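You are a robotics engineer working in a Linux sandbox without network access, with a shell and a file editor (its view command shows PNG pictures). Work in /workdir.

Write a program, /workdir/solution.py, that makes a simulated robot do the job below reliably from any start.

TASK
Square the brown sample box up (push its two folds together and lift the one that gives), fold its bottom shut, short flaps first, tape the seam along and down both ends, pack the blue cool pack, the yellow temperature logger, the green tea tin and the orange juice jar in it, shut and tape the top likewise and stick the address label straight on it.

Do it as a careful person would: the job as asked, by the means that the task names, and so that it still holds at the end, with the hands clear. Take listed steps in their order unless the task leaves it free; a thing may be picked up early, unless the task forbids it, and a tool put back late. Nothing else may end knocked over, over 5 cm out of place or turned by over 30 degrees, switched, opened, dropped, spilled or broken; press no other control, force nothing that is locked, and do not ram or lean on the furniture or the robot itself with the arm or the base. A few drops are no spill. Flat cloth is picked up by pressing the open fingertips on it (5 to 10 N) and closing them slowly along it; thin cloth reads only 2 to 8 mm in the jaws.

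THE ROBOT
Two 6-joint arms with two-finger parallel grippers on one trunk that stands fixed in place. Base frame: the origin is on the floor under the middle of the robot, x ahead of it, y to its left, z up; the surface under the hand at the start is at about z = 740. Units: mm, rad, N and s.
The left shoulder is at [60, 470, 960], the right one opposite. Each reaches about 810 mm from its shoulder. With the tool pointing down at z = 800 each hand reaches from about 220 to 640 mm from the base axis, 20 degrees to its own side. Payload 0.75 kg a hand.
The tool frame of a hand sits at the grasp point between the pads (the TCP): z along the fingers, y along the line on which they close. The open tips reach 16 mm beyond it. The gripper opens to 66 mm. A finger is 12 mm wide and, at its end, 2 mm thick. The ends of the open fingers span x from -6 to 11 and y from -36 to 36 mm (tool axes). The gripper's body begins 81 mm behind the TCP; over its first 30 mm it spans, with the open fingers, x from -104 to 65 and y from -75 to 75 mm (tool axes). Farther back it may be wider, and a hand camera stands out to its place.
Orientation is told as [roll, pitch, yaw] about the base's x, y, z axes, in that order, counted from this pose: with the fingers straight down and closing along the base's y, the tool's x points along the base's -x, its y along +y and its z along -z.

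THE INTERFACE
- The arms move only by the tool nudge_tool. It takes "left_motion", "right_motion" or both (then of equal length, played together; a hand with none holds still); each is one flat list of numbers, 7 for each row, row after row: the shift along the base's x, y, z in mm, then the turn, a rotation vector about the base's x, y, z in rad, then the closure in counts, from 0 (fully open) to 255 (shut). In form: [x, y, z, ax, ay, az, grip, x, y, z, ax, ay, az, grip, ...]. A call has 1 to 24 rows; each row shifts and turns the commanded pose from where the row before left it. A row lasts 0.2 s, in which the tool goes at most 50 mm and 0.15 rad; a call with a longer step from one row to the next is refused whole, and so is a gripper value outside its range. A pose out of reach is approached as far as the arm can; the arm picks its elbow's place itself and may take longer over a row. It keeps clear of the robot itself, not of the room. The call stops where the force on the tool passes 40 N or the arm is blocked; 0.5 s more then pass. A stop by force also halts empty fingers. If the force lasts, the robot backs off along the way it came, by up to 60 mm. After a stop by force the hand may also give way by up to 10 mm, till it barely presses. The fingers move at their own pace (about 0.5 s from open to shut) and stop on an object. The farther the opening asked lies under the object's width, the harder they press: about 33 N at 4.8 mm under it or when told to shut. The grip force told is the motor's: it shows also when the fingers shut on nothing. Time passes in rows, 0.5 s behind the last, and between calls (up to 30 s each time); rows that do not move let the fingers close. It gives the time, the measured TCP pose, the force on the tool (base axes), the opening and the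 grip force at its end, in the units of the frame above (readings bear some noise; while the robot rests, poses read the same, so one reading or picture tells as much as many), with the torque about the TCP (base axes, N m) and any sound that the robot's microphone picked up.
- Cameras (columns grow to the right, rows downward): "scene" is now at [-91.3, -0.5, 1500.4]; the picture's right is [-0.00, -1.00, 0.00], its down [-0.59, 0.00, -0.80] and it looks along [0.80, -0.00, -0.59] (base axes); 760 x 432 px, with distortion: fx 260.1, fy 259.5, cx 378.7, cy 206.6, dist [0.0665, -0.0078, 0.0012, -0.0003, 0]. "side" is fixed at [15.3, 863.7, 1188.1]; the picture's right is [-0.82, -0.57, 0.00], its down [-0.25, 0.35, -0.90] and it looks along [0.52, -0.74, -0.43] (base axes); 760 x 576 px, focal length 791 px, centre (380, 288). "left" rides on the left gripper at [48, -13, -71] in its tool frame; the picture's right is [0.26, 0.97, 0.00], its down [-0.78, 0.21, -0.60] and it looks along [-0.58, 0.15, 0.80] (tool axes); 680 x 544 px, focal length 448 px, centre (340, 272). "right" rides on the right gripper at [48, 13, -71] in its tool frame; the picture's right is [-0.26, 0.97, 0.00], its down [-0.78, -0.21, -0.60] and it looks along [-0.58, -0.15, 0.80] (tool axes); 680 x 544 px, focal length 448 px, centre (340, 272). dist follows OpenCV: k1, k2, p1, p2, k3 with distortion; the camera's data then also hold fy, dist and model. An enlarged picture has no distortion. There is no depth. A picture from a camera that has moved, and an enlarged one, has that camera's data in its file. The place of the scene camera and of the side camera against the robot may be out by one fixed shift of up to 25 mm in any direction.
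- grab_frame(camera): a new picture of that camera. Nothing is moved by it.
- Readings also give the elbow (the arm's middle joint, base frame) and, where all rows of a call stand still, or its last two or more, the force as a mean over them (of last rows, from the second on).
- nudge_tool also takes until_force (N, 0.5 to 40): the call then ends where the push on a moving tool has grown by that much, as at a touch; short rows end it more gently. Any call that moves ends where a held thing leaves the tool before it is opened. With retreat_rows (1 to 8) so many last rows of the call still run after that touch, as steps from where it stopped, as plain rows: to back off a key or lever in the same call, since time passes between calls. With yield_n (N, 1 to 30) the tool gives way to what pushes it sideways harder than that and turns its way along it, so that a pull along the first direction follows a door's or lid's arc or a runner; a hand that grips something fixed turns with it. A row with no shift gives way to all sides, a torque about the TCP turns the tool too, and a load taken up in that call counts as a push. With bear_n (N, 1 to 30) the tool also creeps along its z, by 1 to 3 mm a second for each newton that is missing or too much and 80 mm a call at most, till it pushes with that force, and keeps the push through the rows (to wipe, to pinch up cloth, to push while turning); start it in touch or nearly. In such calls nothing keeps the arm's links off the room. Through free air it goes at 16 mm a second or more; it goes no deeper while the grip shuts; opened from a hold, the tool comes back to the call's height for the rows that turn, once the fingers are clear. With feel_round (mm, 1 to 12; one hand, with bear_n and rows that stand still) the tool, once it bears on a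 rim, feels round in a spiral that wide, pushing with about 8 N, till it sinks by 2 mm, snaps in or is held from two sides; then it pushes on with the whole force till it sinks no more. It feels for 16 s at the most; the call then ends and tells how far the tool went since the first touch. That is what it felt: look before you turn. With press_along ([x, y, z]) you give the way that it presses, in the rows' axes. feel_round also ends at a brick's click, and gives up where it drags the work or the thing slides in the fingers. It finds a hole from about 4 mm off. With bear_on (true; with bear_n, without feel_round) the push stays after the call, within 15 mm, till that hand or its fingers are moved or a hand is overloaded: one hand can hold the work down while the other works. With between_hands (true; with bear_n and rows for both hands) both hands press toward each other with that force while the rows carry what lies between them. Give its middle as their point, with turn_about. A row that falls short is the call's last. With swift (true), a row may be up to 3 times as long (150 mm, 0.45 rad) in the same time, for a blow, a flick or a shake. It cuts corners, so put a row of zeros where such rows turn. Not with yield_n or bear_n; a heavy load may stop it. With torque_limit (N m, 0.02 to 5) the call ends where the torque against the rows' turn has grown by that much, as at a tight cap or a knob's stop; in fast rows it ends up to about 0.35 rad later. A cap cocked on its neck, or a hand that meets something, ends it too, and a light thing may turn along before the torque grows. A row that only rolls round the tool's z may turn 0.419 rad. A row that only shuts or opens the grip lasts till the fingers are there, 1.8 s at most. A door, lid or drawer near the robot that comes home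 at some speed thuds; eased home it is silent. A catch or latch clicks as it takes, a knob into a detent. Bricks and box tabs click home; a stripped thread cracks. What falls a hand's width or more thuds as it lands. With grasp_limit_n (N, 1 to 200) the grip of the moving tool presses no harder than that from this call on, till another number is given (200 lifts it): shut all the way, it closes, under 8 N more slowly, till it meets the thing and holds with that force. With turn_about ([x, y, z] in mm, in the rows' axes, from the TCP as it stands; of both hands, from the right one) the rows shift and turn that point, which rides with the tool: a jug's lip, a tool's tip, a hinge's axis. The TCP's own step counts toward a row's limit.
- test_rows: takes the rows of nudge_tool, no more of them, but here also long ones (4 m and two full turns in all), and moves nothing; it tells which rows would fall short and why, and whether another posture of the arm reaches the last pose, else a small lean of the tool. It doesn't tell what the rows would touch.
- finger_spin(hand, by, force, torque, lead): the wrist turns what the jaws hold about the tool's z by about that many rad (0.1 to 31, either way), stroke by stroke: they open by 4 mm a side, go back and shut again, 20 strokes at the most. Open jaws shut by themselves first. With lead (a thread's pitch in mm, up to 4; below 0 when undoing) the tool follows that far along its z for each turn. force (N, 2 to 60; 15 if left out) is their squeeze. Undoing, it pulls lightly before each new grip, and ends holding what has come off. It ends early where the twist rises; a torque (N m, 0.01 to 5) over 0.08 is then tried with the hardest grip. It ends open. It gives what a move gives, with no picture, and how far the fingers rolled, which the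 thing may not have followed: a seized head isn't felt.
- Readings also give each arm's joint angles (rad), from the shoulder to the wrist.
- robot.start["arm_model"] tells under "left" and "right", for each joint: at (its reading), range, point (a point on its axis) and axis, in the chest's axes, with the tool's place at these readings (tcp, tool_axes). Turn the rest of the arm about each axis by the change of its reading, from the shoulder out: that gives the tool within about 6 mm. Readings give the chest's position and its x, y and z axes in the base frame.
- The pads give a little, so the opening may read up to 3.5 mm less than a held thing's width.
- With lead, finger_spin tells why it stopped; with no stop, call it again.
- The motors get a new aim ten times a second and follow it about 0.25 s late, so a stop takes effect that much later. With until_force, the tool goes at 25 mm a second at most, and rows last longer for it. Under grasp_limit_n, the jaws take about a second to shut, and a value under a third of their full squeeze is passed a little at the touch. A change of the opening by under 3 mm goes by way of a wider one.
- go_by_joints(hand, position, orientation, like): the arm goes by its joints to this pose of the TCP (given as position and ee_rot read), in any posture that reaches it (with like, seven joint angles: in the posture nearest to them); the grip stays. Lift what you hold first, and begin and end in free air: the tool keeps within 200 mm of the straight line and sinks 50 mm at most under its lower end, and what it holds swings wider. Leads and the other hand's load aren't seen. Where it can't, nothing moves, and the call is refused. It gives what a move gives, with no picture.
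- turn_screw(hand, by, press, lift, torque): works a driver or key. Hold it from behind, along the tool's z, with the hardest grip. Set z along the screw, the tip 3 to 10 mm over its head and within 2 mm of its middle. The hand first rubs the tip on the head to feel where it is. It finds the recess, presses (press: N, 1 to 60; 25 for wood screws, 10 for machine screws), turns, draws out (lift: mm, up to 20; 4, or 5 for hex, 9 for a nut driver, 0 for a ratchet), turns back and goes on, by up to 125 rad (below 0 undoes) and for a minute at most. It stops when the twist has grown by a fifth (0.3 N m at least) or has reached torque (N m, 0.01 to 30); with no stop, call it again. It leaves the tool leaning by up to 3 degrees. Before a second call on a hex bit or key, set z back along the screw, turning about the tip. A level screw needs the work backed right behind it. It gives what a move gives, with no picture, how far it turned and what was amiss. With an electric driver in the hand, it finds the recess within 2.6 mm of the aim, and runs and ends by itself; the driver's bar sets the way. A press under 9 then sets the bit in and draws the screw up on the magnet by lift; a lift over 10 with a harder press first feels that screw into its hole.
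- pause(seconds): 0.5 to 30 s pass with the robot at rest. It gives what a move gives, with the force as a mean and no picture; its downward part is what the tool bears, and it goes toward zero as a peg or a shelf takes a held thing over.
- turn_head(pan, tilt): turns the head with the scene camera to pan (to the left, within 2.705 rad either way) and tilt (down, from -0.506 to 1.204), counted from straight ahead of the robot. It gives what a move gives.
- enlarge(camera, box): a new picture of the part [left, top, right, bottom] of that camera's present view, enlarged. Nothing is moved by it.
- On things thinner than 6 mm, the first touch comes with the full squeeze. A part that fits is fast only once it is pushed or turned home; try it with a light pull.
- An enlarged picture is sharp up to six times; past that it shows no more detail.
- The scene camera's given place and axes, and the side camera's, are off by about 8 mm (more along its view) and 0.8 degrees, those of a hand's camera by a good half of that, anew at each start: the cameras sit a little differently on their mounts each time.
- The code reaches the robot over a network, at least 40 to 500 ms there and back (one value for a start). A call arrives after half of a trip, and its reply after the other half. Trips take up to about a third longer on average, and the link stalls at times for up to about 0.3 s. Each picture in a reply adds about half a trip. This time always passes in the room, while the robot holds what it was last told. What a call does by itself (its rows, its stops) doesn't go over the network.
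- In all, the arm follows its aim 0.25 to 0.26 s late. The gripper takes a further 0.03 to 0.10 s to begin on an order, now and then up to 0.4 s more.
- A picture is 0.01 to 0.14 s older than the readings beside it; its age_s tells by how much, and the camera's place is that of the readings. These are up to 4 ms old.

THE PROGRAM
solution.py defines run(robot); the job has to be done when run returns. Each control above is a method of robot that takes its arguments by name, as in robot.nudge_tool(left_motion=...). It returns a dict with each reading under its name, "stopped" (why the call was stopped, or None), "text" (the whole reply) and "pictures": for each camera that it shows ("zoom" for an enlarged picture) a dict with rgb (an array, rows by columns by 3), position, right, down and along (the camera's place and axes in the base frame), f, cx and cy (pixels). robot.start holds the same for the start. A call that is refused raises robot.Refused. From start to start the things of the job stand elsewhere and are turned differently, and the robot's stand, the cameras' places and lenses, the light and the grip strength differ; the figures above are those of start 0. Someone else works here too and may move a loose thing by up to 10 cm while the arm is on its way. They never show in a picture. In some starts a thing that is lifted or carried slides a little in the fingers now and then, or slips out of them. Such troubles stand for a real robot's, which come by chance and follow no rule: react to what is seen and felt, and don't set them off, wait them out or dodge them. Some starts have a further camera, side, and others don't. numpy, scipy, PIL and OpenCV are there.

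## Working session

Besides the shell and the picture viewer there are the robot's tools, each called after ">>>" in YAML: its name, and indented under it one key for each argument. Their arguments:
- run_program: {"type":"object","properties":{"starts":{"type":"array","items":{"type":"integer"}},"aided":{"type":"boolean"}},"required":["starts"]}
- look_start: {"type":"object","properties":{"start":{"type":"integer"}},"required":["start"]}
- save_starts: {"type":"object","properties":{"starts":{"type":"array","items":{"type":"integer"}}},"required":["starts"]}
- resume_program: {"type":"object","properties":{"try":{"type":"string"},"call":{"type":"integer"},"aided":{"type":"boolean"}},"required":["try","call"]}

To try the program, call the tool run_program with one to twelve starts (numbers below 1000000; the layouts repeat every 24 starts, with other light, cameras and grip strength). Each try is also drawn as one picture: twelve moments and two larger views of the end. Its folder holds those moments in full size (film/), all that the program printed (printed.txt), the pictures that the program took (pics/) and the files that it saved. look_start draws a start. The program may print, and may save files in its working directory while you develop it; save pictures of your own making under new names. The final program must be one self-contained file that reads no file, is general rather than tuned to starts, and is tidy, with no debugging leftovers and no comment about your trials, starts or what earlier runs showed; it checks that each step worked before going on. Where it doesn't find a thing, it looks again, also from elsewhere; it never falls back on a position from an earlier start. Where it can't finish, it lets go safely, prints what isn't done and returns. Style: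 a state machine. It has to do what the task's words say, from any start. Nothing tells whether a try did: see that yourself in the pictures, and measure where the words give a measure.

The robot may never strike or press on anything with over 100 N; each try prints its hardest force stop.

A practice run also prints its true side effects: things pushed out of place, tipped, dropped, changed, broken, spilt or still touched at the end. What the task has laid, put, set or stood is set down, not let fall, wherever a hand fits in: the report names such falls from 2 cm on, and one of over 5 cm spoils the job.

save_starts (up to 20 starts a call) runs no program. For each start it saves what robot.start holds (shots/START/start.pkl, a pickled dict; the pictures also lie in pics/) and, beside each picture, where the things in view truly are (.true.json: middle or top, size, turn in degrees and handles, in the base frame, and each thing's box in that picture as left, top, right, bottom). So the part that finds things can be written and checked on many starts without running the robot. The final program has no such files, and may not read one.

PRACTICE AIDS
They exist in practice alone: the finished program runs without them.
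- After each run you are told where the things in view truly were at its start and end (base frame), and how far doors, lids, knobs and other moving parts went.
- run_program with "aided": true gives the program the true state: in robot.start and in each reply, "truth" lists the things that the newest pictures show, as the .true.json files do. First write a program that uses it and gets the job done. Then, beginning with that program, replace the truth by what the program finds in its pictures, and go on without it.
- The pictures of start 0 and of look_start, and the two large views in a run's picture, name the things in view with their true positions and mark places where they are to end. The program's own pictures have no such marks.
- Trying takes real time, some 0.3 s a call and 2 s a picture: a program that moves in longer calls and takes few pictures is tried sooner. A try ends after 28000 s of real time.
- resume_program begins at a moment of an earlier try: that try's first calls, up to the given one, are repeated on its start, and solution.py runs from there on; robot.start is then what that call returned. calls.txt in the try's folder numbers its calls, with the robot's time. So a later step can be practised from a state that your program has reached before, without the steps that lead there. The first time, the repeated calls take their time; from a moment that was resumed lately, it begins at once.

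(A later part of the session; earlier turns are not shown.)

```bash
cd /workdir; cat src/10_geometry.py src/20_arm.py
```

```text
"""Makes up the brown sample box, packs it, tapes it shut and labels it.

Lengths are in mm, angles in degrees unless they belong to joints, poses are 4 x 4 matrices.
"""
import itertools

import cv2
import numpy as np
from scipy import ndimage
from scipy.optimize import least_squares
from scipy.spatial.distance import cdist
from scipy.spatial.transform import Rotation

# ---------------------------------------------------------------- geometry

X, Y, Z = np.eye(3)
TABLE = 740.0


class Trouble(Exception):
    """A step did not work out."""


def vec(*values):
    return np.array(values, float)


def unit(v):
    return np.asarray(v, float) / np.linalg.norm(v)


def pose(position=(0, 0, 0), axes=np.eye(3)):
    T = np.eye(4)
    T[:3, :3], T[:3, 3] = axes, position
    return T


def shift(x, y, z):
    return pose((x, y, z))


def spin(rotvec):
    return cv2.Rodrigues(np.asarray(rotvec, float))[0]


def rotvec_of(axes):
    return Rotation.from_matrix(axes).as_rotvec()


def turn(axis, degrees, about=(0, 0, 0)):
    R = spin(unit(axis) * np.radians(degrees))
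    return pose(np.asarray(about) - R @ about, R)


def twist(six):
    """The pose given by a shift and a rotation vector in degrees."""
    return pose(six[:3], spin(np.radians(six[3:6])))


def inverse(T):
    return pose(-T[:3, :3].T @ T[:3, 3], T[:3, :3].T)


def place(T, points):
    return np.asarray(points, float) @ T[:3, :3].T + T[:3, 3]


def step(A, B):
    """The shift and the rotation vector (rad), in base axes, that lead from A to B."""
    return np.r_[B[:3, 3] - A[:3, 3], rotvec_of(B[:3, :3] @ A[:3, :3].T)]


def stepped(A, six):
    return pose(A[:3, 3] + six[:3], spin(six[3:]) @ A[:3, :3])


def aim(position, along, closing):
    """The tool pose with the fingers pointing `along` and the tool's y nearest to `closing`."""
    z = unit(along)
    x = unit(np.cross(closing, z))
    return pose(position, np.column_stack([x, np.cross(z, x), z]))


def on_table(x, y, yaw, height=0.0):
    return shift(x, y, TABLE + height) @ turn(Z, yaw)


def heading(v):
    return np.degrees(np.arctan2(v[1], v[0]))


def wrap(degrees, period=360.0):
    return (degrees + period / 2) % period - period / 2


def sin(degrees):
    return np.sin(np.radians(degrees))


def cos(degrees):
    return np.cos(np.radians(degrees))


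def between(A, B, count):
    """So many poses on the straight way from A to B, the last being B."""
    return [stepped(A, step(A, B) * (i + 1) / count) for i in range(count)]


class Block:
    """A cuboid about the origin of a frame."""

    def __init__(self, frame, half):
        self.frame, self.half = frame, np.asarray(half, float)

    def distance(self, points):
        beyond = np.abs(place(inverse(self.frame), points)) - self.half
        return np.linalg.norm(np.maximum(beyond, 0), axis=-1) + np.minimum(beyond.max(-1), 0)

    def corners(self):
        return place(self.frame, self.half * list(itertools.product((-1, 1), repeat=3)))


DOWN = turn(Y, 180)
HALF_TURN = turn(Z, 180)
# ---------------------------------------------------------------- the arms

SHOULDER = vec(60, -470, 960)
UPPER_ARM, UPPER_ARM_BEND, FOREARM, HAND = 305.85, 0.196, 300.0, 199.8
JOINT_LOW = vec(-2.95, -1.75, 0.42, -2.95, -1.75, -2.95)
JOINT_HIGH = vec(2.95, 1.17, 3.0, 2.95, 2.12, 2.95)
DEAD_BAND = np.radians([0.17, 1.12, 0.4, 0.18, 0.25, 0.25])
DROOP = np.radians([0.3, 0.22, 0.16, 0.4, 0.4, 2.0])            # rad per N m of the arm's own weight
SOFTNESS = np.radians([0.36, 0.5, 0.19, 0.7, 0.32, 4.2])        # rad per N m of a load
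SWEEP = vec(500, 500, 400, 200, 220, 100)                       # mm that the hand goes for one rad
OPENING = 66.0
TIP = vec(4, 0, 16)                                             # middle of the fingertips, tool axes
HAND_BALLS = np.array([(x, s * y, z, radius) for s in (1, -1) for x, y, z, radius in (
    (4, 30, 6, 10), (8, 40, -20, 18), (10, 45, -52, 24), (0, 50, -100, 30), (52, 6, -78, 15), (-82, 6, -102, 27),
    (0, 8, -135, 38), (0, 8, -195, 40))], float)
CLUTTER = Block(on_table(0, 0, 0), (2000, 2000, 78))             # all that lies about on the table
SURROUNDINGS = [CLUTTER, Block(shift(0, 0, 740), (190, 2000, 100)), Block(shift(-130, 0, 1200), (90, 90, 600)),
                Block(shift(1000, 0, 740), (240, 2000, 400))]


def about_z(a):
    return np.array([[np.cos(a), -np.sin(a), 0], [np.sin(a), np.cos(a), 0], [0, 0, 1]])


def about_y(a):
    return np.array([[np.cos(a), 0, np.sin(a)], [0, 1, 0], [-np.sin(a), 0, np.cos(a)]])


def room(track):
    """How far (rad) the joints stay from their ends along a track; below zero it is out of reach."""
    track = np.atleast_2d(track)
    wraps = np.abs(np.diff(track, axis=0)).max(initial=0) > np.pi
    return -1.0 if wraps else min((track - JOINT_LOW).min(), (JOINT_HIGH - track).min())


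def gap(balls, others):
    return (cdist(balls[:, :3], others[:, :3]) - balls[:, 3:] - others[:, 3]).min()


class Arm:
    """One arm: its kinematics, how its readings are off, and how its soft joints trail a command."""

    def __init__(self, side, start):
        self.side = side
        self.sign = 1 if side == "left" else -1
        self.mirror = np.diag([1.0, -self.sign, 1.0, 1.0])
        self.shoulder = place(self.mirror, SHOULDER)
        self.offsets = np.zeros(6)
        self.stand = np.eye(4)
        self.load, self.load_balls = (0.0, np.zeros(3)), np.zeros((0, 4))
        self.push, self.pushing, self.push_point = np.zeros(3), np.zeros(3), TIP
        self.read(start)
        self.told_mount = inverse(self.told) @ camera_pose(start["pictures"][side])
        self.mount = self.told_mount
        self.opening = min(self.width, OPENING)
        self.aim_joints = self.joints
        self.lead = np.zeros(6)
        self.bias = np.zeros(6)
        self.command = self.command_for(self.joints, self.lead)

    def read(self, reply):
        side = self.side
        axes = Rotation.from_euler("xyz", reply[side + "_ee_rot"]).as_matrix()
        self.told = pose(reply[side + "_position"], axes) @ DOWN
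        self.joints = np.delete(np.array(reply[side + "_joint angles"], float), 2)
        self.width = reply[side + "_grip_width"]
        self.force = np.array(reply[side + "_contact_force"], float)

    def set_errors(self, errors):
        """Joint offsets (6), the shoulder's shift and tilt (5), the camera's seat (6)."""
        self.offsets = np.radians(errors[:6])
        self.stand = pose(self.shoulder) @ twist(np.r_[errors[6:11], 0]) @ pose(-self.shoulder)
        self.mount = self.told_mount @ twist(errors[11:17])

    @staticmethod
    def links(q):
        """Elbow, wrist, joint axes and tool axes of a right arm."""
        waist = about_z(q[0])
        fore = waist @ about_y(q[1] + q[2])
        rolled = fore @ about_z(q[3])
        tool = rolled @ about_y(q[4]) @ about_z(q[5])
        elbow = SHOULDER + UPPER_ARM * (waist @ about_y(q[1] + UPPER_ARM_BEND))[:, 2]
        axes = np.array([Z, waist[:, 1], waist[:, 1], fore[:, 2], rolled[:, 1], tool[:, 2]])
        return elbow, elbow + FOREARM * fore[:, 2], axes, tool

    def ideal_pose(self, q):
        _, wrist, _, tool = self.links(q)
        return self.mirror @ pose(wrist + HAND * tool[:, 2], tool) @ self.mirror

    def ideal_joints(self, T, near=None):
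        """Of the wrist's two postures this takes the one nearest to `near`, else the one bent forward."""
        T = self.mirror @ T @ self.mirror
        wrist = T[:3, 3] - HAND * T[:3, 2] - SHOULDER
        bend = np.arccos(np.clip((wrist @ wrist - UPPER_ARM ** 2 - FOREARM ** 2) / (2 * UPPER_ARM * FOREARM), -1, 1))
        waist = np.arctan2(wrist[1], wrist[0])
        lean = (np.arctan2(np.hypot(*wrist[:2]), wrist[2])
                - np.arctan2(FOREARM * np.sin(bend), UPPER_ARM + FOREARM * np.cos(bend)))
        W = (about_z(waist) @ about_y(lean + bend)).T @ T[:3, :3]
        postures = [vec(waist, lean - UPPER_ARM_BEND, bend + UPPER_ARM_BEND, np.arctan2(s * W[1, 2], s * W[0, 2]),
                        s * np.arccos(np.clip(W[2, 2], -1, 1)), np.arctan2(s * W[2, 1], -s * W[2, 0])) for s in (1, -1)]
        return postures[near is not None and int(np.cos(postures[0][3] - near[3]) < 0)]

    def pose_at(self, q):
        return self.stand @ self.ideal_pose(q + self.offsets)

    def joints_for(self, T, near=None):
        return self.ideal_joints(inverse(self.stand) @ T, near) - self.offsets

    def track(self, poses, near):
        """The joints along a path that sets out from the posture `near`."""
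        return list(itertools.accumulate(poses, lambda q, T: self.joints_for(T, q), initial=near))[1:]

    def postures(self, T):
        q = self.joints_for(T)
        return q, self.joints_for(T, q + np.pi)

    def ease(self, path):
        """How well the arm can follow a path (below zero: not at all), and the posture to begin it in."""
        poses = path[:1] + [T for A, B in zip(path, path[1:]) for T in between(A, B, 4)]
        rated = []
        for q in self.postures(path[0]):
            track = np.array(self.track(poses, q))
            score = min(room(track), np.abs(track[:, 4]).min() / 1.5, 0.3)
            rated.append((score * (1 - 0.04 * np.abs(q - self.aim_joints).sum()) if score > 0 else score, q))
        return max(rated, key=lambda pair: pair[0])

    def balls(self, q):
        """Balls (x, y, z, radius) that cover the hand, its load and the forearm."""
        elbow, wrist, _, _ = self.links(q)
        hand = np.vstack([HAND_BALLS, self.load_balls])
        return np.column_stack([np.vstack([place(self.pose_at(q), hand[:, :3]), place(self.mirror, np.linspace(wrist, elbow, 6))]),
                                np.r_[hand[:, 3], [32] * 6]])

    def corrected(self, told, joints):
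        return self.pose_at(joints) @ inverse(self.ideal_pose(joints)) @ told

    @property
    def now(self):
        return self.corrected(self.told, self.joints)

    @property
    def goal(self):
        return self.pose_at(self.aim_joints)

    def sag(self, q):
        """How far the joints give under the arm's weight, its load and what it pushes with."""
        elbow, wrist, axes, tool = self.links(q)
        pivots = np.array([SHOULDER, SHOULDER, elbow, wrist, wrist, wrist])
        hand = pose(wrist + HAND * tool[:, 2], tool) @ self.mirror

        def torque(force, at, joints=6):
            return (np.cross(at - pivots, force) * axes).sum(1) * (np.arange(6) < joints) / 1000

        own = (torque(-7.8 * Z, 0.35 * SHOULDER + 0.65 * elbow, 2) + torque(-6.9 * Z, (elbow + wrist) / 2, 3)
               + torque(-6.4 * Z, wrist + tool @ vec(-12, 0, 70)))
        weight, centre = self.load
        return DROOP * own + SOFTNESS * (torque(-weight * Z, place(hand, centre))
                                         + torque(-place(self.mirror, self.pushing), place(hand, self.push_point)))

    def command_for(self, q, lead):
        """The command that brings the joints to q in spite of their friction and their load."""
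        T = self.ideal_pose(q)
        T = stepped(T, step(self.ideal_pose(q + self.sag(q) - lead), T))
        return pose(T[:3, 3] + self.bias[:3], T[:3, :3] @ spin(self.bias[3:]))

    def learn_bias(self, gain):
        """Takes up what the arm, at rest in free air, is off its aim; gives that in mm and degrees."""
        miss = step(self.told, self.ideal_pose(self.aim_joints))
        self.bias += gain * np.r_[miss[:3], self.told[:3, :3].T @ miss[3:]]
        return np.linalg.norm(miss[:3]), np.degrees(np.linalg.norm(miss[3:]))

    def row_to(self, q):
        self.lead = np.clip(self.lead + 6 * (q - self.aim_joints), -DEAD_BAND, DEAD_BAND)
        self.aim_joints = q
        self.pushing = self.pushing + (self.push - self.pushing) / max(1.0, np.linalg.norm(self.push - self.pushing) / 4)
        row = step(self.command, self.command_for(q, self.lead))
        row /= max(1.0, np.linalg.norm(row[:3]) / 49.5, np.linalg.norm(row[3:]) / 0.149)
        self.command = stepped(self.command, row)
        return [*map(float, row), float(np.clip(255 * (1 - self.opening / OPENING), 0, 255))]

    def restart(self):
        """After a stop the command lies where the arm stands."""
        self.aim_joints, self.lead = self.joints, np.zeros(6)
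        self.push = self.pushing = np.zeros(3)
        self.command = self.command_for(self.joints, self.lead)


class Rig:
    """The robot: moves the arms along true poses and takes pictures with true camera poses."""

    def __init__(self, robot):
        self.robot = robot
        self.left, self.right = Arm("left", robot.start), Arm("right", robot.start)
        self.arms = (self.left, self.right)
        self.head = robot.start["pictures"]["scene"]
        self.head_error = np.eye(4)
        self.obstacles = []

    def call(self, name, **arguments):
        try:
            reply = getattr(self.robot, name)(**arguments)
        except self.robot.Refused as refusal:
            raise Trouble("the robot refused: %s" % refusal) from None
        if "left_position" in reply:
            for arm in self.arms:
                arm.read(reply)
        return reply

    def play(self, tracks, free, **options):
        """Plays a list of joint angles for each arm, one to a row."""
        count = max(map(len, tracks.values()))
        size = -(-count // -(-count // 24))
        for first in range(0, count, size):
            rows = {arm.side + "_motion": [number for i in range(first, min(first + size, count))
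                                           for number in arm.row_to(track[min(i, len(track) - 1)])]
                    for arm, track in tracks.items()}
            reply = self.call("nudge_tool", **rows, **options)
            if reply["stopped"] or "out of reach" in reply["text"]:
                for arm in tracks:
                    arm.restart()
                raise Trouble("the arm was stopped: %s" % (reply["stopped"] or "out of reach"))
            if free:
                for arm in tracks:
                    arm.learn_bias(0.6)
        for arm in tracks:
            arm.aim_joints = arm.joints_for(arm.goal, arm.joints)

    def move(self, paths, speed=120.0, rate=35.0, free=False, rest=1, **options):
        """Moves in straight lines through poses; `paths` maps each arm to a pose or a list of poses.

        With `free` nothing is touched on the way, so that what an arm is off can be corrected.
        """
        paths = {arm: [arm.goal] + (path if isinstance(path, list) else [path]) for arm, path in paths.items()}
        legs = max(map(len, paths.values())) - 1
        paths = {arm: path + path[-1:] * (legs + 1 - len(path)) for arm, path in paths.items()}
        steps = {arm: [step(a, b) for a, b in zip(path, path[1:])] for arm, path in paths.items()}
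        seconds = [max(max(np.linalg.norm(s[i][:3]) / speed, np.degrees(np.linalg.norm(s[i][3:])) / rate, 1e-3)
                       for s in steps.values()) for i in range(legs)]
        seconds = [np.ceil(s / 0.2) * 0.2 if s > 0.15 else s for s in seconds]
        ends = np.r_[0, np.cumsum(seconds)]
        marks = np.interp(np.linspace(0, ends[-1], int(np.ceil(ends[-1] / 0.2 - 1e-6)) + 1)[1:], ends, range(legs + 1))
        tracks = {}
        for arm, path in paths.items():
            poses = [stepped(path[i], steps[arm][i] * (mark - i))
                     for mark, i in zip(marks, np.minimum(marks.astype(int), legs - 1))]
            tracks[arm] = arm.track(poses + poses[-1:] * rest, arm.aim_joints)
            if room([arm.aim_joints] + tracks[arm]) < min(0.0, room(arm.aim_joints)):
                raise Trouble("the %s arm does not reach" % arm.side)
        self.play(tracks, free, **options)

    def route(self, arm, goal, others):
        """Postures, one to a row, that lead to the posture `goal` clear of the scene and of the balls `others`."""
        def clearance(q):
            balls = arm.balls(q)
            return min(gap(balls, others), *((block.distance(balls[:, :3]) - balls[:, 3]).min()
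                                             for block in SURROUNDINGS + self.obstacles))

        def fine(corners):
            return np.vstack([np.linspace(a, b, 2 + int(np.abs((b - a) * SWEEP).max() / 20)) for a, b in zip(corners, corners[1:])])

        def worst(postures):
            gone = np.r_[0, np.cumsum(np.abs(np.diff(postures, axis=0) * SWEEP).max(1))]
            wanted = np.minimum(20, np.minimum(ends[0] + 0.1 * gone, ends[1] + 0.1 * (gone[-1] - gone)) - 4)
            return min(clearance(q) - least for q, least in zip(postures, wanted))

        start, dice = arm.aim_joints, np.random.default_rng(0)
        ends = clearance(start), clearance(goal)
        detours = [[]]
        for size in np.linspace(0.15, 1, 30):
            away = np.r_[dice.uniform((-0.7, -0.9, -0.5), (0.2, -0.2, 0.5)), dice.uniform(-0.4, 0.4, 3)] * size
            detours += [[(start + goal) / 2 + away], [start + away, goal + away]]
        for vias in detours:
            postures = fine([start, *(np.clip(q, JOINT_LOW, JOINT_HIGH) for q in vias), goal])
            if worst(postures) >= 0:
                poses = [arm.ideal_pose(q) for q in postures]
                rows = np.cumsum([0] + [max(np.linalg.norm(s[:3]) / 42, np.linalg.norm(s[3:]) / 0.135, np.abs(d).max() / 0.2, 1e-3)
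                                        for s, d in zip(map(step, poses, poses[1:]), np.diff(postures, axis=0))])
                marks = np.linspace(0, rows[-1], int(np.ceil(rows[-1])) + 1)[1:]
                return [*np.column_stack([np.interp(marks, rows, joint) for joint in postures.T]), goal]
        raise Trouble("the %s arm finds no free way" % arm.side)

    def swing(self, goals):
        """Goes by the joints through free air. A goal is a pose, or a path: the arm gets ready to follow it."""
        tracks = {}
        for arm, goal in goals.items():
            score, q = arm.ease(goal) if isinstance(goal, list) else (room(arm.joints_for(goal)), arm.joints_for(goal))
            if score < 0:
                raise Trouble("the %s arm does not reach" % arm.side)
            other = self.left if arm is self.right else self.right
            track = self.route(arm, q, other.balls(tracks[other][-1] if tracks else other.aim_joints))
            flips = q[4] * arm.aim_joints[4] < 0
            if tracks and (flips or gap(np.vstack([*map(arm.balls, track)]), np.vstack([*map(other.balls, tracks[other])])) < 30):
                self.play(tracks, True)
                tracks = {}
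            tracks[arm] = self.straighten_through(arm, track) if flips else track
        self.play(tracks, True)

    def straighten_through(self, arm, track):
        """Follows a track past the place where the wrist is straight, which rows cannot pass; gives the rest."""
        bends = np.array(track)[:, 4] * np.sign(track[-1][4])
        before, after = np.argmax(bends > -0.2), np.argmax(bends >= min(0.2, bends[-1]))
        if before:
            self.play({arm: track[:before]}, False)
        arm.aim_joints, arm.lead, arm.bias = track[after], np.zeros(6), np.zeros(6)
        arm.command = arm.command_for(arm.aim_joints, arm.lead)
        reply = self.call("go_by_joints", hand=arm.side, position=arm.command[:3, 3].tolist(),
                          orientation=Rotation.from_matrix((arm.command @ DOWN)[:3, :3]).as_euler("xyz").tolist(),
                          like=np.insert(arm.aim_joints, 2, 0.0).tolist())
        if reply["stopped"] or np.abs(arm.joints - arm.aim_joints).max() > 0.8:
            arm.restart()
            raise Trouble("the %s wrist did not turn over" % arm.side)
        return track[after:]

    def settle(self, *arms, within=1.5):
        """Corrects arms that stand in free air till they are at their goals."""
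        for _ in range(4):
            misses = {arm: step(arm.now, arm.goal) for arm in arms}
            off = [arm for arm, miss in misses.items()
                   if np.linalg.norm(miss[:3]) > within or np.linalg.norm(miss[3:]) > within / 150]
            if not off:
                return
            self.play({arm: [arm.aim_joints] * 2 for arm in off}, True)

    def jaws(self, openings, rows=4, **options):
        for arm, opening in openings.items():
            arm.opening = opening
        self.play({arm: [arm.aim_joints] * rows for arm in openings}, False, **options)

    def press(self, forces):
        """Makes arms push with these forces (N) where they stand, till told otherwise."""
        for arm, force in forces.items():
            arm.push = np.asarray(force, float)
        rows = 2 + int(max(np.linalg.norm(arm.push - arm.pushing) for arm in forces) / 4)
        self.play({arm: [arm.aim_joints] * rows for arm in forces}, False)

    def hand_view(self, arm):
        picture = self.call("grab_frame", camera=arm.side)["pictures"][arm.side]
        view = View(picture)
        view.joints, view.told = arm.joints, view.pose @ inverse(arm.told_mount)
        view.pose = arm.corrected(view.told, view.joints) @ arm.mount
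        return view

    def face_table(self):
        self.call("turn_head", pan=0.0, tilt=0.9)
        self.head = self.call("grab_frame", camera="scene")["pictures"]["scene"]

    def head_view(self, points):
        """An enlarged picture from the head that shows all these points."""
        whole = View(self.head)
        pixels = whole.project(points)
        size = vec(*whole.rgb.shape[1::-1])
        half = size / 2 * min(1.0, (np.ptp(pixels, axis=0) / size).max() * 1.06)
        middle = np.clip((pixels.min(0) + pixels.max(0)) / 2, half, size - half)
        box = [int(round(v)) for v in (*(middle - half), *(middle + half))]
        view = View(self.call("enlarge", camera="scene", box=box)["pictures"]["zoom"])
        view.told = view.pose
        view.pose = self.head_error @ view.told
        return view
```

```bash
cd /workdir; cat src/30_vision.py src/40_calibrate.py
```

```text
# ---------------------------------------------------------------- pictures

def camera_pose(picture):
    axes = np.column_stack([picture["right"], picture["down"], picture["along"]])
    return pose(picture["position"], Rotation.from_matrix(axes).as_matrix())


class View:
    """A picture, free of distortion, with the pose of its camera."""

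    def __init__(self, picture):
        self.pose = camera_pose(picture)
        self.focal = vec(picture["f"], picture.get("fy", picture["f"]))
        self.centre = vec(picture["cx"], picture["cy"]) - 0.5
        self.rgb = np.ascontiguousarray(picture["rgb"], np.uint8)
        if picture.get("dist") is not None:
            lens = np.array([[self.focal[0], 0, self.centre[0]], [0, self.focal[1], self.centre[1]], [0, 0, 1]])
            self.rgb = cv2.undistort(self.rgb, lens, np.array(picture["dist"], float))
        self.joints = self.told = None

    @property
    def eye(self):
        return self.pose[:3, 3]

    def pixels(self, seen):
        """Pixels of points given in the camera's axes."""
        return seen[..., :2] / np.maximum(seen[..., 2:], 1.0) * self.focal + self.centre

    def project(self, points):
        return self.pixels(place(inverse(self.pose), points))

    def rays(self, pixels):
        flat = (np.asarray(pixels, float) - self.centre) / self.focal
        return np.concatenate([flat, np.ones_like(flat[..., :1])], -1) @ self.pose[:3, :3].T

    def at_height(self, pixels, z):
        rays = self.rays(pixels)
        return self.eye + rays * (z - self.eye[2]) / rays[..., 2:]

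    def plan(self, frame, half_x, half_y, cell, image=None):
        """The x-y plane of `frame` redrawn to scale: rows run along its x, columns along its y."""
        xs, ys = np.meshgrid(np.arange(-half_x, half_x + cell / 2, cell), np.arange(-half_y, half_y + cell / 2, cell),
                             indexing="ij")
        pixels = self.project(place(frame, np.dstack([xs, ys, 0 * xs]))).astype(np.float32)
        return cv2.remap(self.rgb if image is None else image, pixels[..., 0], pixels[..., 1], cv2.INTER_LINEAR)


def sample(image, pixels, outside=0.0):
    return ndimage.map_coordinates(image, [pixels[..., 1], pixels[..., 0]], order=1, cval=outside, output=float)


def hsv(rgb):
    """Hue in degrees from -60 to 300, saturation and value from 0 to 1."""
    hue, saturation, value = cv2.split(cv2.cvtColor(rgb.astype(np.float32) / 255, cv2.COLOR_RGB2HSV))
    return (hue + 60) % 360 - 60, saturation, value


def warmth(rgb):
    """High on card, low on the table and on the fingers."""
    smooth = cv2.GaussianBlur(rgb.astype(np.float32), (0, 0), 0.8)
    return smooth[..., 0] - 0.6 * smooth[..., 2]


def card_mask(rgb):
    hue, saturation, value = hsv(cv2.GaussianBlur(rgb, (0, 0), 0.8))
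    return (hue > 14) & (hue < 46) & (saturation > 0.28) & (saturation < 0.72) & (value > 0.3)


class Edges:
    """Points along straight edges; each edge is (start, end, direction toward its darker side)."""

    def __init__(self, edges, spacing):
        points, along, outward, index = [], [], [], []
        for i, (start, end, dark) in enumerate(edges):
            count = max(2, int(np.linalg.norm(np.subtract(end, start)) / spacing))
            points.append(np.linspace(start, end, count))
            along += [unit(np.subtract(end, start))] * count
            outward += [dark] * count
            index += [i] * count
        self.points, self.along = np.vstack(points), np.array(along)
        self.outward, self.index = np.array(outward, float), np.array(index)

    def search(self, view, seen_from, image, reach, hidden=None, contrast=14.0):
        """Looks across the edges, placed in the camera's axes by `seen_from`, for the steepest fall of `image`."""
        pixels = view.pixels(place(seen_from, self.points))
        tangent = view.pixels(place(seen_from, self.points + self.along)) - pixels
        normal = tangent[:, ::-1] * (1, -1) / (np.linalg.norm(tangent, axis=1, keepdims=True) + 1e-9)
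        outward = view.pixels(place(seen_from, self.points + self.outward)) - pixels
        normal *= np.sign((outward * normal).sum(1, keepdims=True))
        offsets = np.arange(-reach - 1, reach + 1.01, 0.5)
        lines = pixels[:, None] + normal[:, None] * offsets[:, None]
        values = sample(image, lines, np.nan)
        if hidden is not None:
            values[sample(hidden, lines) > 0] = np.nan
        fall = np.nan_to_num(values[:, :-4] - values[:, 4:])
        peak = fall.max(1, keepdims=True)
        near = np.abs(np.arange(fall.shape[1]) - fall.argmax(1)[:, None]) < 4
        weight = np.maximum(fall - 0.6 * peak, 0) * near + 1e-9
        found = pixels + normal * ((weight * offsets[2:-2]).sum(1) / weight.sum(1))[:, None]
        good = peak[:, 0] > contrast
        return Match(view, self.points[good], found[good], normal[good])


class Match:
    """Model points, and the edges that were found for them in a picture."""

    def __init__(self, view, points, found, normal):
        self.view, self.points, self.found, self.normal = view, points, found, normal

    def misses(self, seen_from):
        return ((self.view.pixels(place(seen_from, self.points)) - self.found) * self.normal).sum(1)


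def robust_fit(misses, start, spread, scale, prior=None, rounds=4):
    """Least squares that discounts misses beyond `scale` and holds the values within `spread` of `prior`."""
    values, spread = np.array(start, float), np.asarray(spread, float)
    prior = np.zeros(len(values)) if prior is None else prior
    for _ in range(rounds):
        miss = misses(values)
        slopes = np.column_stack([(misses(values + d) - miss) * 1e3 for d in np.diag(spread * 1e-3)])
        change = np.zeros(len(values))
        for _ in range(4):
            weight = 1 / (scale ** 2 + (miss + slopes @ change) ** 2)
            change = -np.linalg.solve(slopes.T @ (slopes * weight[:, None]) + np.eye(len(values)) * 9,
                                      slopes.T @ (miss * weight) + (values - prior) / spread * 9)
        values += change * spread
    return values
# ---------------------------------------------------------------- calibration on the flat box

LENGTH, WIDTH, HEIGHT, FLAP, CARD = 240.0, 170.0, 101.0, 86.8, 3.2
HALF_FLAT = (LENGTH + WIDTH) / 2
HALF_TUBE = HEIGHT / 2 + FLAP


def flat_box_edges(slots):
    """The outline of the flat box; its frame lies on the table under its middle, y along it."""
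    edges = [((-48, HALF_FLAT, 7.5), (48, HALF_FLAT, 7.5), Y), ((-48, -HALF_FLAT, 13.5), (48, -HALF_FLAT, 13.5), -Y)]
    slot = HALF_FLAT - WIDTH
    for s in (1, -1):
        edges += [((s * HALF_TUBE, slot - 5, 13.5), (s * HALF_TUBE, 5 - HALF_FLAT, 13.5), s * X),
                  ((s * HALF_TUBE, slot + 5, 3.2), (s * HALF_TUBE, HALF_FLAT - 6, 3.2), s * X),
                  ((s * 54, 3 - HALF_FLAT, 13.5), (s * 135, 3 - HALF_FLAT, 13.5), -Y),
                  ((s * 54, HALF_FLAT - 3, 7.5), (s * 131, HALF_FLAT - 3, 7.5), Y)]
        if slots:
            edges += [((s * 54, slot + 3 * k, 13.5), (s * 131, slot + 3 * k, 13.5), -k * Y) for k in (1, -1)]
    return Edges(edges, 4.0)


def fingertip_edges(width):
    edges = []
    for s in (1, -1):
        y = s * (width / 2 - 0.1)
        edges += [((0.5, y, 16), (7.5, y, 16), Z), ((9.6, y, 14), (20.1, y, -14), -s * Y)]
    return Edges(edges, 0.7)


def finger_mask(arm, view, margin):
    """Where the fingers are in a picture of their own hand's camera."""
    mask = np.zeros(view.rgb.shape[:2], np.uint8)
    for s in (1, -1):
        corners = [(x, s * (arm.width / 2 + y), z) for xs, ys, z in (((-1.5, 9), (0, 2), 16), ((-12, 32), (0, 22), -45))
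                   for x in xs for y in ys]
        outline = cv2.convexHull(np.int32(view.pixels(place(inverse(arm.mount), corners))))
        cv2.fillConvexPoly(mask, outline, 1)
    return cv2.dilate(mask, np.ones((2 * margin + 1,) * 2, np.uint8))


def table_view(rig):
    return rig.head_view([(x, y, TABLE) for x in (230, 800) for y in (-680, 680)])


def spot_flat_box(view):
    """The flat box as the best-filled rectangle of card; gives its frame, or None."""
    cell, middle = 4.0, vec(450, 0)
    card = card_mask(view.plan(on_table(*middle, 0, 11), 440, 700, cell)).astype(np.float32)
    xs, ys = np.meshgrid(*[np.arange(-68, 69) * cell] * 2, indexing="ij")
    best = (0.0, None)
    for yaw in range(-60, 61, 3):
        beyond = np.maximum(np.abs(xs * cos(yaw) + ys * sin(yaw)) - HALF_TUBE,
                            np.abs(ys * cos(yaw) - xs * sin(yaw)) - HALF_FLAT)
        shape = (beyond < 0) - 2.0 * ((beyond >= 0) & (beyond < 16))
        score = cv2.filter2D(card, -1, shape / (beyond < 0).sum(), borderType=cv2.BORDER_CONSTANT)
        if score.max() > best[0]:
            at = middle + vec(*np.unravel_index(score.argmax(), score.shape)) * cell - (440, 700)
            best = (score.max(), on_table(*at, yaw))
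    return best[1] if best[0] > 0.65 else None


def match_flat_box(view, seen_from, reaches, hidden=None):
    """Fits the flat box in one picture; gives the edges found, or None if they do not agree."""
    image, centre, change = warmth(view.rgb), pose(seen_from[:3, 3]), np.zeros(6)

    def moved(values):
        return centre @ twist(values) @ inverse(centre) @ seen_from

    for reach in reaches:
        match = flat_box_edges(reach < 12).search(view, moved(change), image, reach, hidden)
        change = robust_fit(lambda v: match.misses(moved(v)), change, [40] * 3 + [5] * 3, max(reach / 5, 0.5), rounds=2)
    close = np.abs(match.misses(moved(change))) < 1.0
    return match if close.sum() > 130 and close.mean() > 0.6 else None


def calibration_poses(arm, flat, count):
    """Hand poses, as unlike one another as may be, from which its camera sees the flat box."""
    candidates = []
    for roll, pitch, yaw, distance in itertools.product((-10, 15, 35, 55), (-25, 0, 30), range(-120, 101, 40), (310, 400)):
        T = turn(X, -arm.sign * roll) @ turn(Y, pitch) @ turn(Z, -arm.sign * yaw) @ DOWN
        camera = T @ arm.mount
        T[:3, 3] = flat[:3, 3] - distance * camera[:3, 2] - camera[:3, 3]
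        wrist, q = place(T, -HAND * Z), arm.joints_for(T)
        if (camera[2, 2] < -0.62 and T[2, 3] > 890 and 280 < T[0, 3] < 560 and 270 < wrist[0] < 560
                and room(q) > 0.12 and q[4] > 0.45):
            candidates.append((q, T))
    if len(candidates) < count:
        raise Trouble("the box lies too far from the %s arm" % arm.side)
    joints = np.array([q for q, _ in candidates]) * (2, 1.5, 1, 1.5, 1.5, 0.7)
    chosen = [int(np.abs(joints - np.median(joints, axis=0)).sum(1).argmin())]
    while len(chosen) < count:
        chosen.append(int(np.linalg.norm(joints[:, None] - joints[chosen], axis=2).min(1).argmax()))
    return [candidates[i][1] for i in sorted(chosen, key=lambda i: joints[i, 5])]


def rest_pose(arm):
    return shift(300, arm.sign * 490, 1070) @ DOWN


def calibrate(rig, flat):
    """Finds how the arms' readings and the cameras are off; gives the flat box's true frame."""
    corners = place(flat, [(x, y, 0) for x in (-190, 190) for y in (-260, 260)])
    head = rig.head_view(corners)
    shots = []
    for arm, other in ((rig.right, rig.left), (rig.left, rig.right)):
        for T in calibration_poses(arm, flat, 9):
            rig.swing({arm: T})
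            shots.append((arm, rig.hand_view(arm)))
        rig.swing({arm: rest_pose(arm)})
    after = rig.head_view(corners)
    if (card_mask(head.rgb) & ~card_mask(after.rgb)).sum() > 0.025 * card_mask(head.rgb).sum():
        raise Trouble("the box was moved while I measured it")
    return adjust(rig, flat, head, shots)


def adjust(rig, flat, head, shots):
    """One fit of the box's place, the head camera and both arms to all the pictures."""
    arm_spread = [1, 0.6, 0.6, 2.5, 2.5, 4] + [5, 5, 3, 0.4, 0.4] + [7, 7, 7, 0.5, 0.5, 0.5]
    spread = [40, 40, 5] + [8, 8, 12, 0.8, 0.8, 0.8] + arm_spread * 2
    values = np.zeros(len(spread))

    def seen_from(v):
        box = flat @ shift(v[0], v[1], 0) @ turn(Z, v[2])
        rig.head_error = head.told @ twist(v[3:9]) @ inverse(head.told)
        rig.left.set_errors(v[9:26])
        rig.right.set_errors(v[26:43])
        cameras = [rig.head_error @ head.told] + [arm.corrected(view.told, view.joints) @ arm.mount for arm, view in shots]
        return [inverse(camera) @ box for camera in cameras] + [inverse(arm.mount) for arm in rig.arms]

    def misses(v):
        return np.concatenate([match.misses(T) for match, T in zip(matches, seen_from(v)) if match])

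    for reaches, margin, tip_reach in (((60, 40, 20, 10, 5, 3), 0, 0), ((20, 10, 5, 3), 25, 30), ((4, 2), 12, 6)):
        guesses = seen_from(values)
        matches = [match_flat_box(head, guesses[0], [r for r in reaches if r < 30])]
        matches += [match_flat_box(view, T, reaches, finger_mask(arm, view, margin) if margin else dark_parts(shots, arm))
                    for (arm, view), T in zip(shots, guesses[1:])]
        found = [sum(bool(match) and owner is arm for match, (owner, _) in zip(matches[1:], shots)) for arm in rig.arms]
        if not matches[0] or min(found) < 4:
            raise Trouble("I cannot make out the flat box's outline")
        for arm in rig.arms:
            views = [view for owner, view in shots if owner is arm]
            typical = np.mean([warmth(view.rgb) for view in views], axis=0)
            matches.append(tip_reach and fingertip_edges(arm.width).search(views[0], inverse(arm.mount), typical, tip_reach))
        for scale in (20, 5, 1) if reaches[0] > 10 else (1,):
            values = robust_fit(misses, values, spread, scale, rounds=2)
    if np.median(np.abs(misses(values))) > 1.5:
        raise Trouble("the pictures of the flat box do not agree")
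    return flat @ shift(values[0], values[1], 0) @ turn(Z, values[2])


def dark_parts(shots, arm):
    """What never shows card in a hand's pictures: its own fingers."""
    card = np.any([card_mask(view.rgb) for owner, view in shots if owner is arm], axis=0)
    return ndimage.binary_dilation(~card, iterations=5).astype(np.uint8)
```

```bash
cd /workdir; cat dev/tail.py dev/cal.py; cat b dry.py lv
```

```text
# ---- development only
import pickle, os, time, traceback
np.set_printoptions(precision=1, suppress=True, linewidth=200)
LOG=[]; TRUTH={}; DRY=False
_call=Rig.call
def _logged(self,name,**k):
    r=_call(self,name,**k); self.n=getattr(self,'n',0)+1; self.t=r.get('time_s',getattr(self,'t',0))
    if r['pictures']: TRUTH.clear()
    TRUTH.update({t['name'].replace('brown sample box ',''):t for t in r.get('truth',[])})
    LOG.append((self.n,name,k,{a:b for a,b in r.items() if a!='pictures'},{c:{a:b for a,b in p.items() if a!='rgb'} for c,p in r['pictures'].items()}))
    extra=[l for l in r['text'].split('\n') if not l.startswith(('left_','right_','time','chest','head','right joints','left joints','taken')) and 'cx and cy' not in l]
    if extra: print('  !',self.n,str(extra[-1:] if r['stopped'] else extra)[:260])
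    return r
Rig.call=_logged
def keep(view,tag):
    os.makedirs('views',exist_ok=True); d=dict(view.__dict__); cv2.imwrite(f'views/{tag}.png',d.pop('rgb')[...,::-1]); d['truth']=dict(TRUTH); pickle.dump(d,open(f'views/{tag}.pkl','wb'))
_hv,_hd=Rig.hand_view,Rig.head_view
def _armstate(s): return {a.side:dict(now=a.now,joints=a.joints,width=a.width,mount=a.mount) for a in s.arms}
def _a(s,arm,*a,**k): v=_hv(s,arm,*a,**k); v.arms=_armstate(s); keep(v,f'{s.n:04d}_{arm.side}'); return v
def _b(s,*a,**k): v=_hd(s,*a,**k); v.arms=_armstate(s); keep(v,f'{s.n:04d}_head'); return v
Rig.hand_view,Rig.head_view=_a,_b
def side(rig,at,r=230,tag='side'):
    w=View(rig.sidepic); px=w.project([np.add(at,d) for d in np.r_[np.eye(3),-np.eye(3)]*r]); c=px.mean(0); h=np.ptp(px,axis=0).max()/2*vec(1.15,.87); h=np.minimum(h,(380,288)); c=np.clip(c,h,vec(760,576)-h)
    v=View(rig.call('enlarge',camera='side',box=[int(x) for x in (*(c-h),*(c+h))])['pictures']['zoom']); keep(v,f'{rig.n:04d}_{tag}'); return v
def look(rig,at,r=230): return rig.head_view([np.add(at,d) for d in np.r_[np.eye(3),-np.eye(3)]*r])
def tr(tag=''):
    s=' '.join(f"{''.join(w[0] for w in n.split())}={t['now']:.0f}" for n,t in sorted(TRUTH.items()) if 'now' in t)
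    for n in ('brown sample box','red tape gun'):
        if n in TRUTH: t=TRUTH[n]; s+=f" | {n[-3:]} {[int(x) for x in t['centre']]} yaw {t['yaw']:.0f} tilt {t['tilt']}"
    print('  truth',tag,s)
def show(rig,arm,tag=''):
    e=step(arm.goal,arm.now); print(rig.n,tag,arm.side[0],arm.now[:3,3],'err',e[:3],np.degrees(e[3:]),'F',arm.force,'w',arm.width)
import copy, glob
SNAPS=[]; STATE={}
_play=Rig.play
def _snap(rig):
    SNAPS.append(dict(n=rig.n,key=(rig.t,rig.left.told[0,3],rig.right.told[0,3]),rig={k:copy.copy(v) if k=='obstacles' else v for k,v in rig.__dict__.items() if k not in('robot','left','right','arms')},
        arms=copy.deepcopy([a.__dict__ for a in rig.arms]),state=copy.deepcopy({k:v for k,v in STATE.items() if k not in('rig','left','right')})))
def _p(rig,*a,**k):
    try: return _play(rig,*a,**k)
    finally: _snap(rig)
Rig.play=_p
def mark(rig,tag,/,**state):
    STATE.update(state); STATE['tag']=tag; rig.call('pause',seconds=0.5); _snap(rig); print('MARK',tag,'call',rig.n,'t',rig.t)
class _P(pickle.Pickler):
    def persistent_id(s,o): return o.__name__ if isinstance(o,type) and globals().get(o.__name__) is o and o.__module__==__name__ else None
class _U(pickle.Unpickler):
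    def persistent_load(s,n): return globals()[n]
def snaps(f): return _U(open(f,'rb')).load()
def apply_snap(rig,d):
    rig.__dict__.update(d['rig'])
    for a,x in zip(rig.arms,d['arms']): a.__dict__.update(x)
    STATE.update(d['state'])
def restore(robot):
    s=robot.start
    if s['time_s']==0:
        rig=Rig(robot); rig.n=0; rig.t=0; rig.sidepic=s['pictures'].get('side'); TRUTH.update({t['name'].replace('brown sample box ',''):t for t in s.get('truth',[])}); return rig
    rig=Rig(type('R',(),dict(start=pickle.load(open('/workdir/shots/3/start.pkl','rb'))))); rig.robot=robot
    off=lambda k:np.abs(np.array(k,float)-[s['time_s'],s['left_position'][0],s['right_position'][0]])@[10,1,1]
    for f in glob.glob('/workdir/cache/*_*_*.pkl'):
        if off(os.path.basename(f)[:-4].split('_'))<4: d=pickle.load(open(f,'rb')); d['state']['tag']=d['tag']; apply_snap(rig,d); return rig
    for f in sorted(glob.glob('/workdir/runs/*/snaps.pkl'),reverse=True):
        d=min(snaps(f) or [dict(key=(0,0,0))],key=lambda d:off(d['key']))
        if off(d['key'])<4: apply_snap(rig,d); return rig
    raise RuntimeError('no snapshot')
def run(robot):
    rig=restore(robot); t=time.time()
    try: main(rig,STATE,STATE.get('tag'))
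    except Exception as e: print('EXC',repr(e)[:110],[(f.name,f.lineno) for f in traceback.extract_tb(e.__traceback__)[1:]])
    finally:
        pickle.dump(LOG,open('log.pkl','wb')); _P(open('snaps.pkl','wb')).dump(SNAPS); print('real %.0f cpu %.0f'%(time.time()-t,time.process_time()))
def do_cal(rig):
    rig.swing({a:rest_pose(a) for a in rig.arms}); rig.face_table()
    flat=spot_flat_box(table_view(rig))
    flat=calibrate(rig,flat); t=TRUTH['left wall']
    print('box err',place(flat,(0,120,0))[:2]-t['centre'][:2],round(heading(flat[:,0])-90-TRUTH['inside']['yaw'],1))
    table_view(rig)
    S=dict(flat=flat,truth=dict(TRUTH)); mark(rig,'cal',**S); return S
def tips(F,at,along,closing): return F@aim(at,along,closing)@pose(-TIP)
def true_flat(S):
    f=lambda T:on_table(*T['brown sample box']['centre'][:2],T['brown sample box']['yaw']+90)@shift(0,-85,0)
    return S['flat']@inverse(f(S['truth']))@f(TRUTH)
def zoom(rig,arm,at,r):
    v=View.__new__(View); v.pose=arm.now@arm.mount; v.focal=vec(448,448); v.centre=vec(340,272)
    c=v.project(at); h=448*r/np.linalg.norm(at-v.eye)*vec(1.25,1); c=np.clip(c,h,vec(680,544)-h)
    w=View(rig.call('enlarge',camera=arm.side,box=[int(x) for x in (*(c-h),*(c+h))])['pictures']['zoom']); keep(w,f'{rig.n:04d}_z{arm.side}'); return w
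def gauge(S):
    T=S['truth']; return S['flat']@inverse(on_table(*T['left wall']['centre'][:2],T['inside']['yaw']+90)@shift(0,-120,0))
def true_box(S):
    """upright box frame from the truth of the walls"""
    W={n:np.array(TRUTH[n]['centre']) for n in('brown sample box','back wall','left wall','right wall') if n in TRUTH}
    if len(W)==4 or 'left wall' in W and 'right wall' in W: c=(W['left wall']+W['right wall'])/2; yaw=wrap(heading(W['left wall']-W['right wall'])-90,180)
    else: c=(W['brown sample box']+W['back wall'])/2; yaw=wrap(heading(W['brown sample box']-W['back wall']),180)
    return gauge(S)@pose(c)@turn(Z,yaw)
def both(rig,path,**k): rig.move({a:[p[a] for p in path] for a in path[0]},**k)
def rep(rig,t): look(rig,vec(400,20,880),230); tr(t)
def sd(rig,at=(400,20,890),r=210): side(rig,vec(*at),r)
ROLLER=vec(108,-62.6,0)
def gun_at(s,z,e,y=0):
    u=vec(-cos(e),0,-sin(e)); return pose((s,y,z),np.column_stack([u,np.cross(Y,u),Y]))@pose(-ROLLER)
#!/bin/bash
# b [experiment.py] : build solution.py (final form without argument) and dev/lib.py
cd /workdir
python3 - "$@" <<'P'
import sys,glob
src='\n\n\n'.join(open(f).read().strip('\n') for f in sorted(glob.glob('src/*.py')))+'\n'
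open('dev/lib.py','w').write(src+open('dev/off.py').read())
if len(sys.argv)>1: src+=open('dev/tail.py').read()+''.join(open(f).read() for f in sys.argv[1:])
compile(src,'solution.py','exec'); open('solution.py','w').write(src)
P
#!/usr/bin/env python3
"""dry.py START [checkpoint-tag]: runs solution.py (dev build) on a purely kinematic stand-in, to catch slips and reach problems."""
import sys,os,pickle,glob,json,runpy,numpy as np
from scipy.spatial.transform import Rotation
os.makedirs('/tmp/dry',exist_ok=True); os.chdir('/tmp/dry')
G={'__name__':'sol'}; exec(compile(open('/workdir/solution.py').read(),'/workdir/solution.py','exec'),G)
st=int(sys.argv[1]); tag=sys.argv[2] if len(sys.argv)>2 else None
class Fake:
    class Refused(Exception): pass
    def __init__(s):
        s.start=pickle.load(open(f'/workdir/shots/{st%24}/start.pkl','rb')); s.r=dict(s.start); s.A={h:G['Arm'](h,s.start) for h in('left','right')}; s.c={h:a.command for h,a in s.A.items()}
        s.truth=[t for f in glob.glob(f'/workdir/shots/{st%24}/pics/*.true.json') for t in json.load(open(f))['things']]; s.start['truth']=s.truth
    def rep(s,p={}): return dict(s.r,pictures=p,text='time',stopped=None,truth=s.truth)
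    def nudge_tool(s,**k):
        for h,a in s.A.items():
            if h+'_motion' not in k: continue
            rows=np.reshape(k[h+'_motion'],(-1,7)); assert len(rows)<=24; n=len(rows); q0=a.ideal_joints(s.c[h],a.joints)
            for w in rows:
                assert np.linalg.norm(w[:3])<=50 and np.linalg.norm(w[3:6])<=.15
                s.c[h]=G['stepped'](s.c[h],w[:6]); q=a.ideal_joints(s.c[h],q0)
                if abs(q-q0).max()>.45: print('JUMP',h,q0,q)
                q0=q; q=q+a.sag(q); a.joints=np.clip(a.joints,q-G['DEAD_BAND'],q+G['DEAD_BAND'])
            T=a.ideal_pose(a.joints); s.r[h+'_position']=list(T[:3,3]); s.r[h+'_ee_rot']=list(Rotation.from_matrix((T@G['DOWN'])[:3,:3]).as_euler('xyz')); s.r[h+'_joint angles']=list(np.insert(a.joints,2,0)); s.r[h+'_grip_width']=66*(1-w[6]/255)
        s.r['time_s']+=n*.2+.8; return s.rep()
    def go_by_joints(s,hand,position,orientation,like):
        s.c[hand]=G['pose'](position,Rotation.from_euler('xyz',orientation).as_matrix())@G['DOWN']; s.A[hand].joints=np.delete(like,2); return s.nudge_tool(**{hand+'_motion':[0]*6+[255*(1-s.r[hand+'_grip_width']/66)]})
    def grab_frame(s,camera): return s.rep({camera:s.start['pictures'][camera]})
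    def enlarge(s,camera,box): return s.rep({'zoom':s.start['pictures'][camera]})
    def __getattr__(s,n): return lambda **k:s.rep()
r=Fake(); G['keep']=lambda*a:0; G['mark']=lambda rig,tag,/,**k:print('mark',tag,rig.n,round(rig.t)); G['tr']=lambda*a:0
if os.environ.get('Q','1')=='1': G['show']=lambda*a:0
rig=G['restore'](r); S=G['STATE']
T=G['TRUTH']; flat=G['on_table'](*T['left wall']['centre'][:2],T['inside']['yaw']+90)@G['shift'](0,-120,0)
G['calibrate']=lambda *a:flat; G['spot_flat_box']=lambda *a:flat
if tag:
    if ':' in tag: d=[d for d in G['snaps'](glob.glob('/workdir/runs/%s_*/snaps.pkl'%tag.split(':')[0])[0]) if d['n']<=int(tag.split(':')[1])][-1]; print('snapshot at call',d['n'])
    else: d=[d for f in sorted(glob.glob('/workdir/cache/*_*_*.pkl'),key=os.path.getmtime) for d in [pickle.load(open(f,'rb'))] if d['tag']==tag][-1]; d['state']['tag']=tag
    G['apply_snap'](rig,d); tag=S.get('tag')
    for a,x in zip(rig.arms,d['arms']): a.__dict__.update(x); a.bias[:]=0; a.restart(); r.c[a.side]=a.command; r.A[a.side].joints=a.joints
    r.nudge_tool(left_motion=[0]*7,right_motion=[0]*7)
G['DRY']=True
_room=G['room']; BAD=[]
def room(t):
    r=_room(t); t=np.atleast_2d(t)
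    if r<0: BAD.append((round(r,2),t[0],t[len(t)//2],t[-1]))
    return r
G['room']=room
import traceback
def hook(t,e,tb): print('DRY FAIL',repr(e),[(f.name,f.lineno) for f in traceback.extract_tb(tb)[1:]],BAD[-1:] if 'reach' in str(e) else '')
sys.excepthook=hook
G['main'](rig,S,tag); print('dry ok',rig.n,'calls',round(rig.t),'s')
#!/bin/bash
# lv [pattern] [cols] [width] [run] : montage of the last run's views + its last film frame
cd /workdir; r=${4:-$(ls runs | tail -1)}
python3 mont.py v/m.png ${2:-3} ${3:-520} $(ls runs/$r/views/${1:-*}.png) runs/$r/film/$(ls runs/$r/film | tail -1)
```

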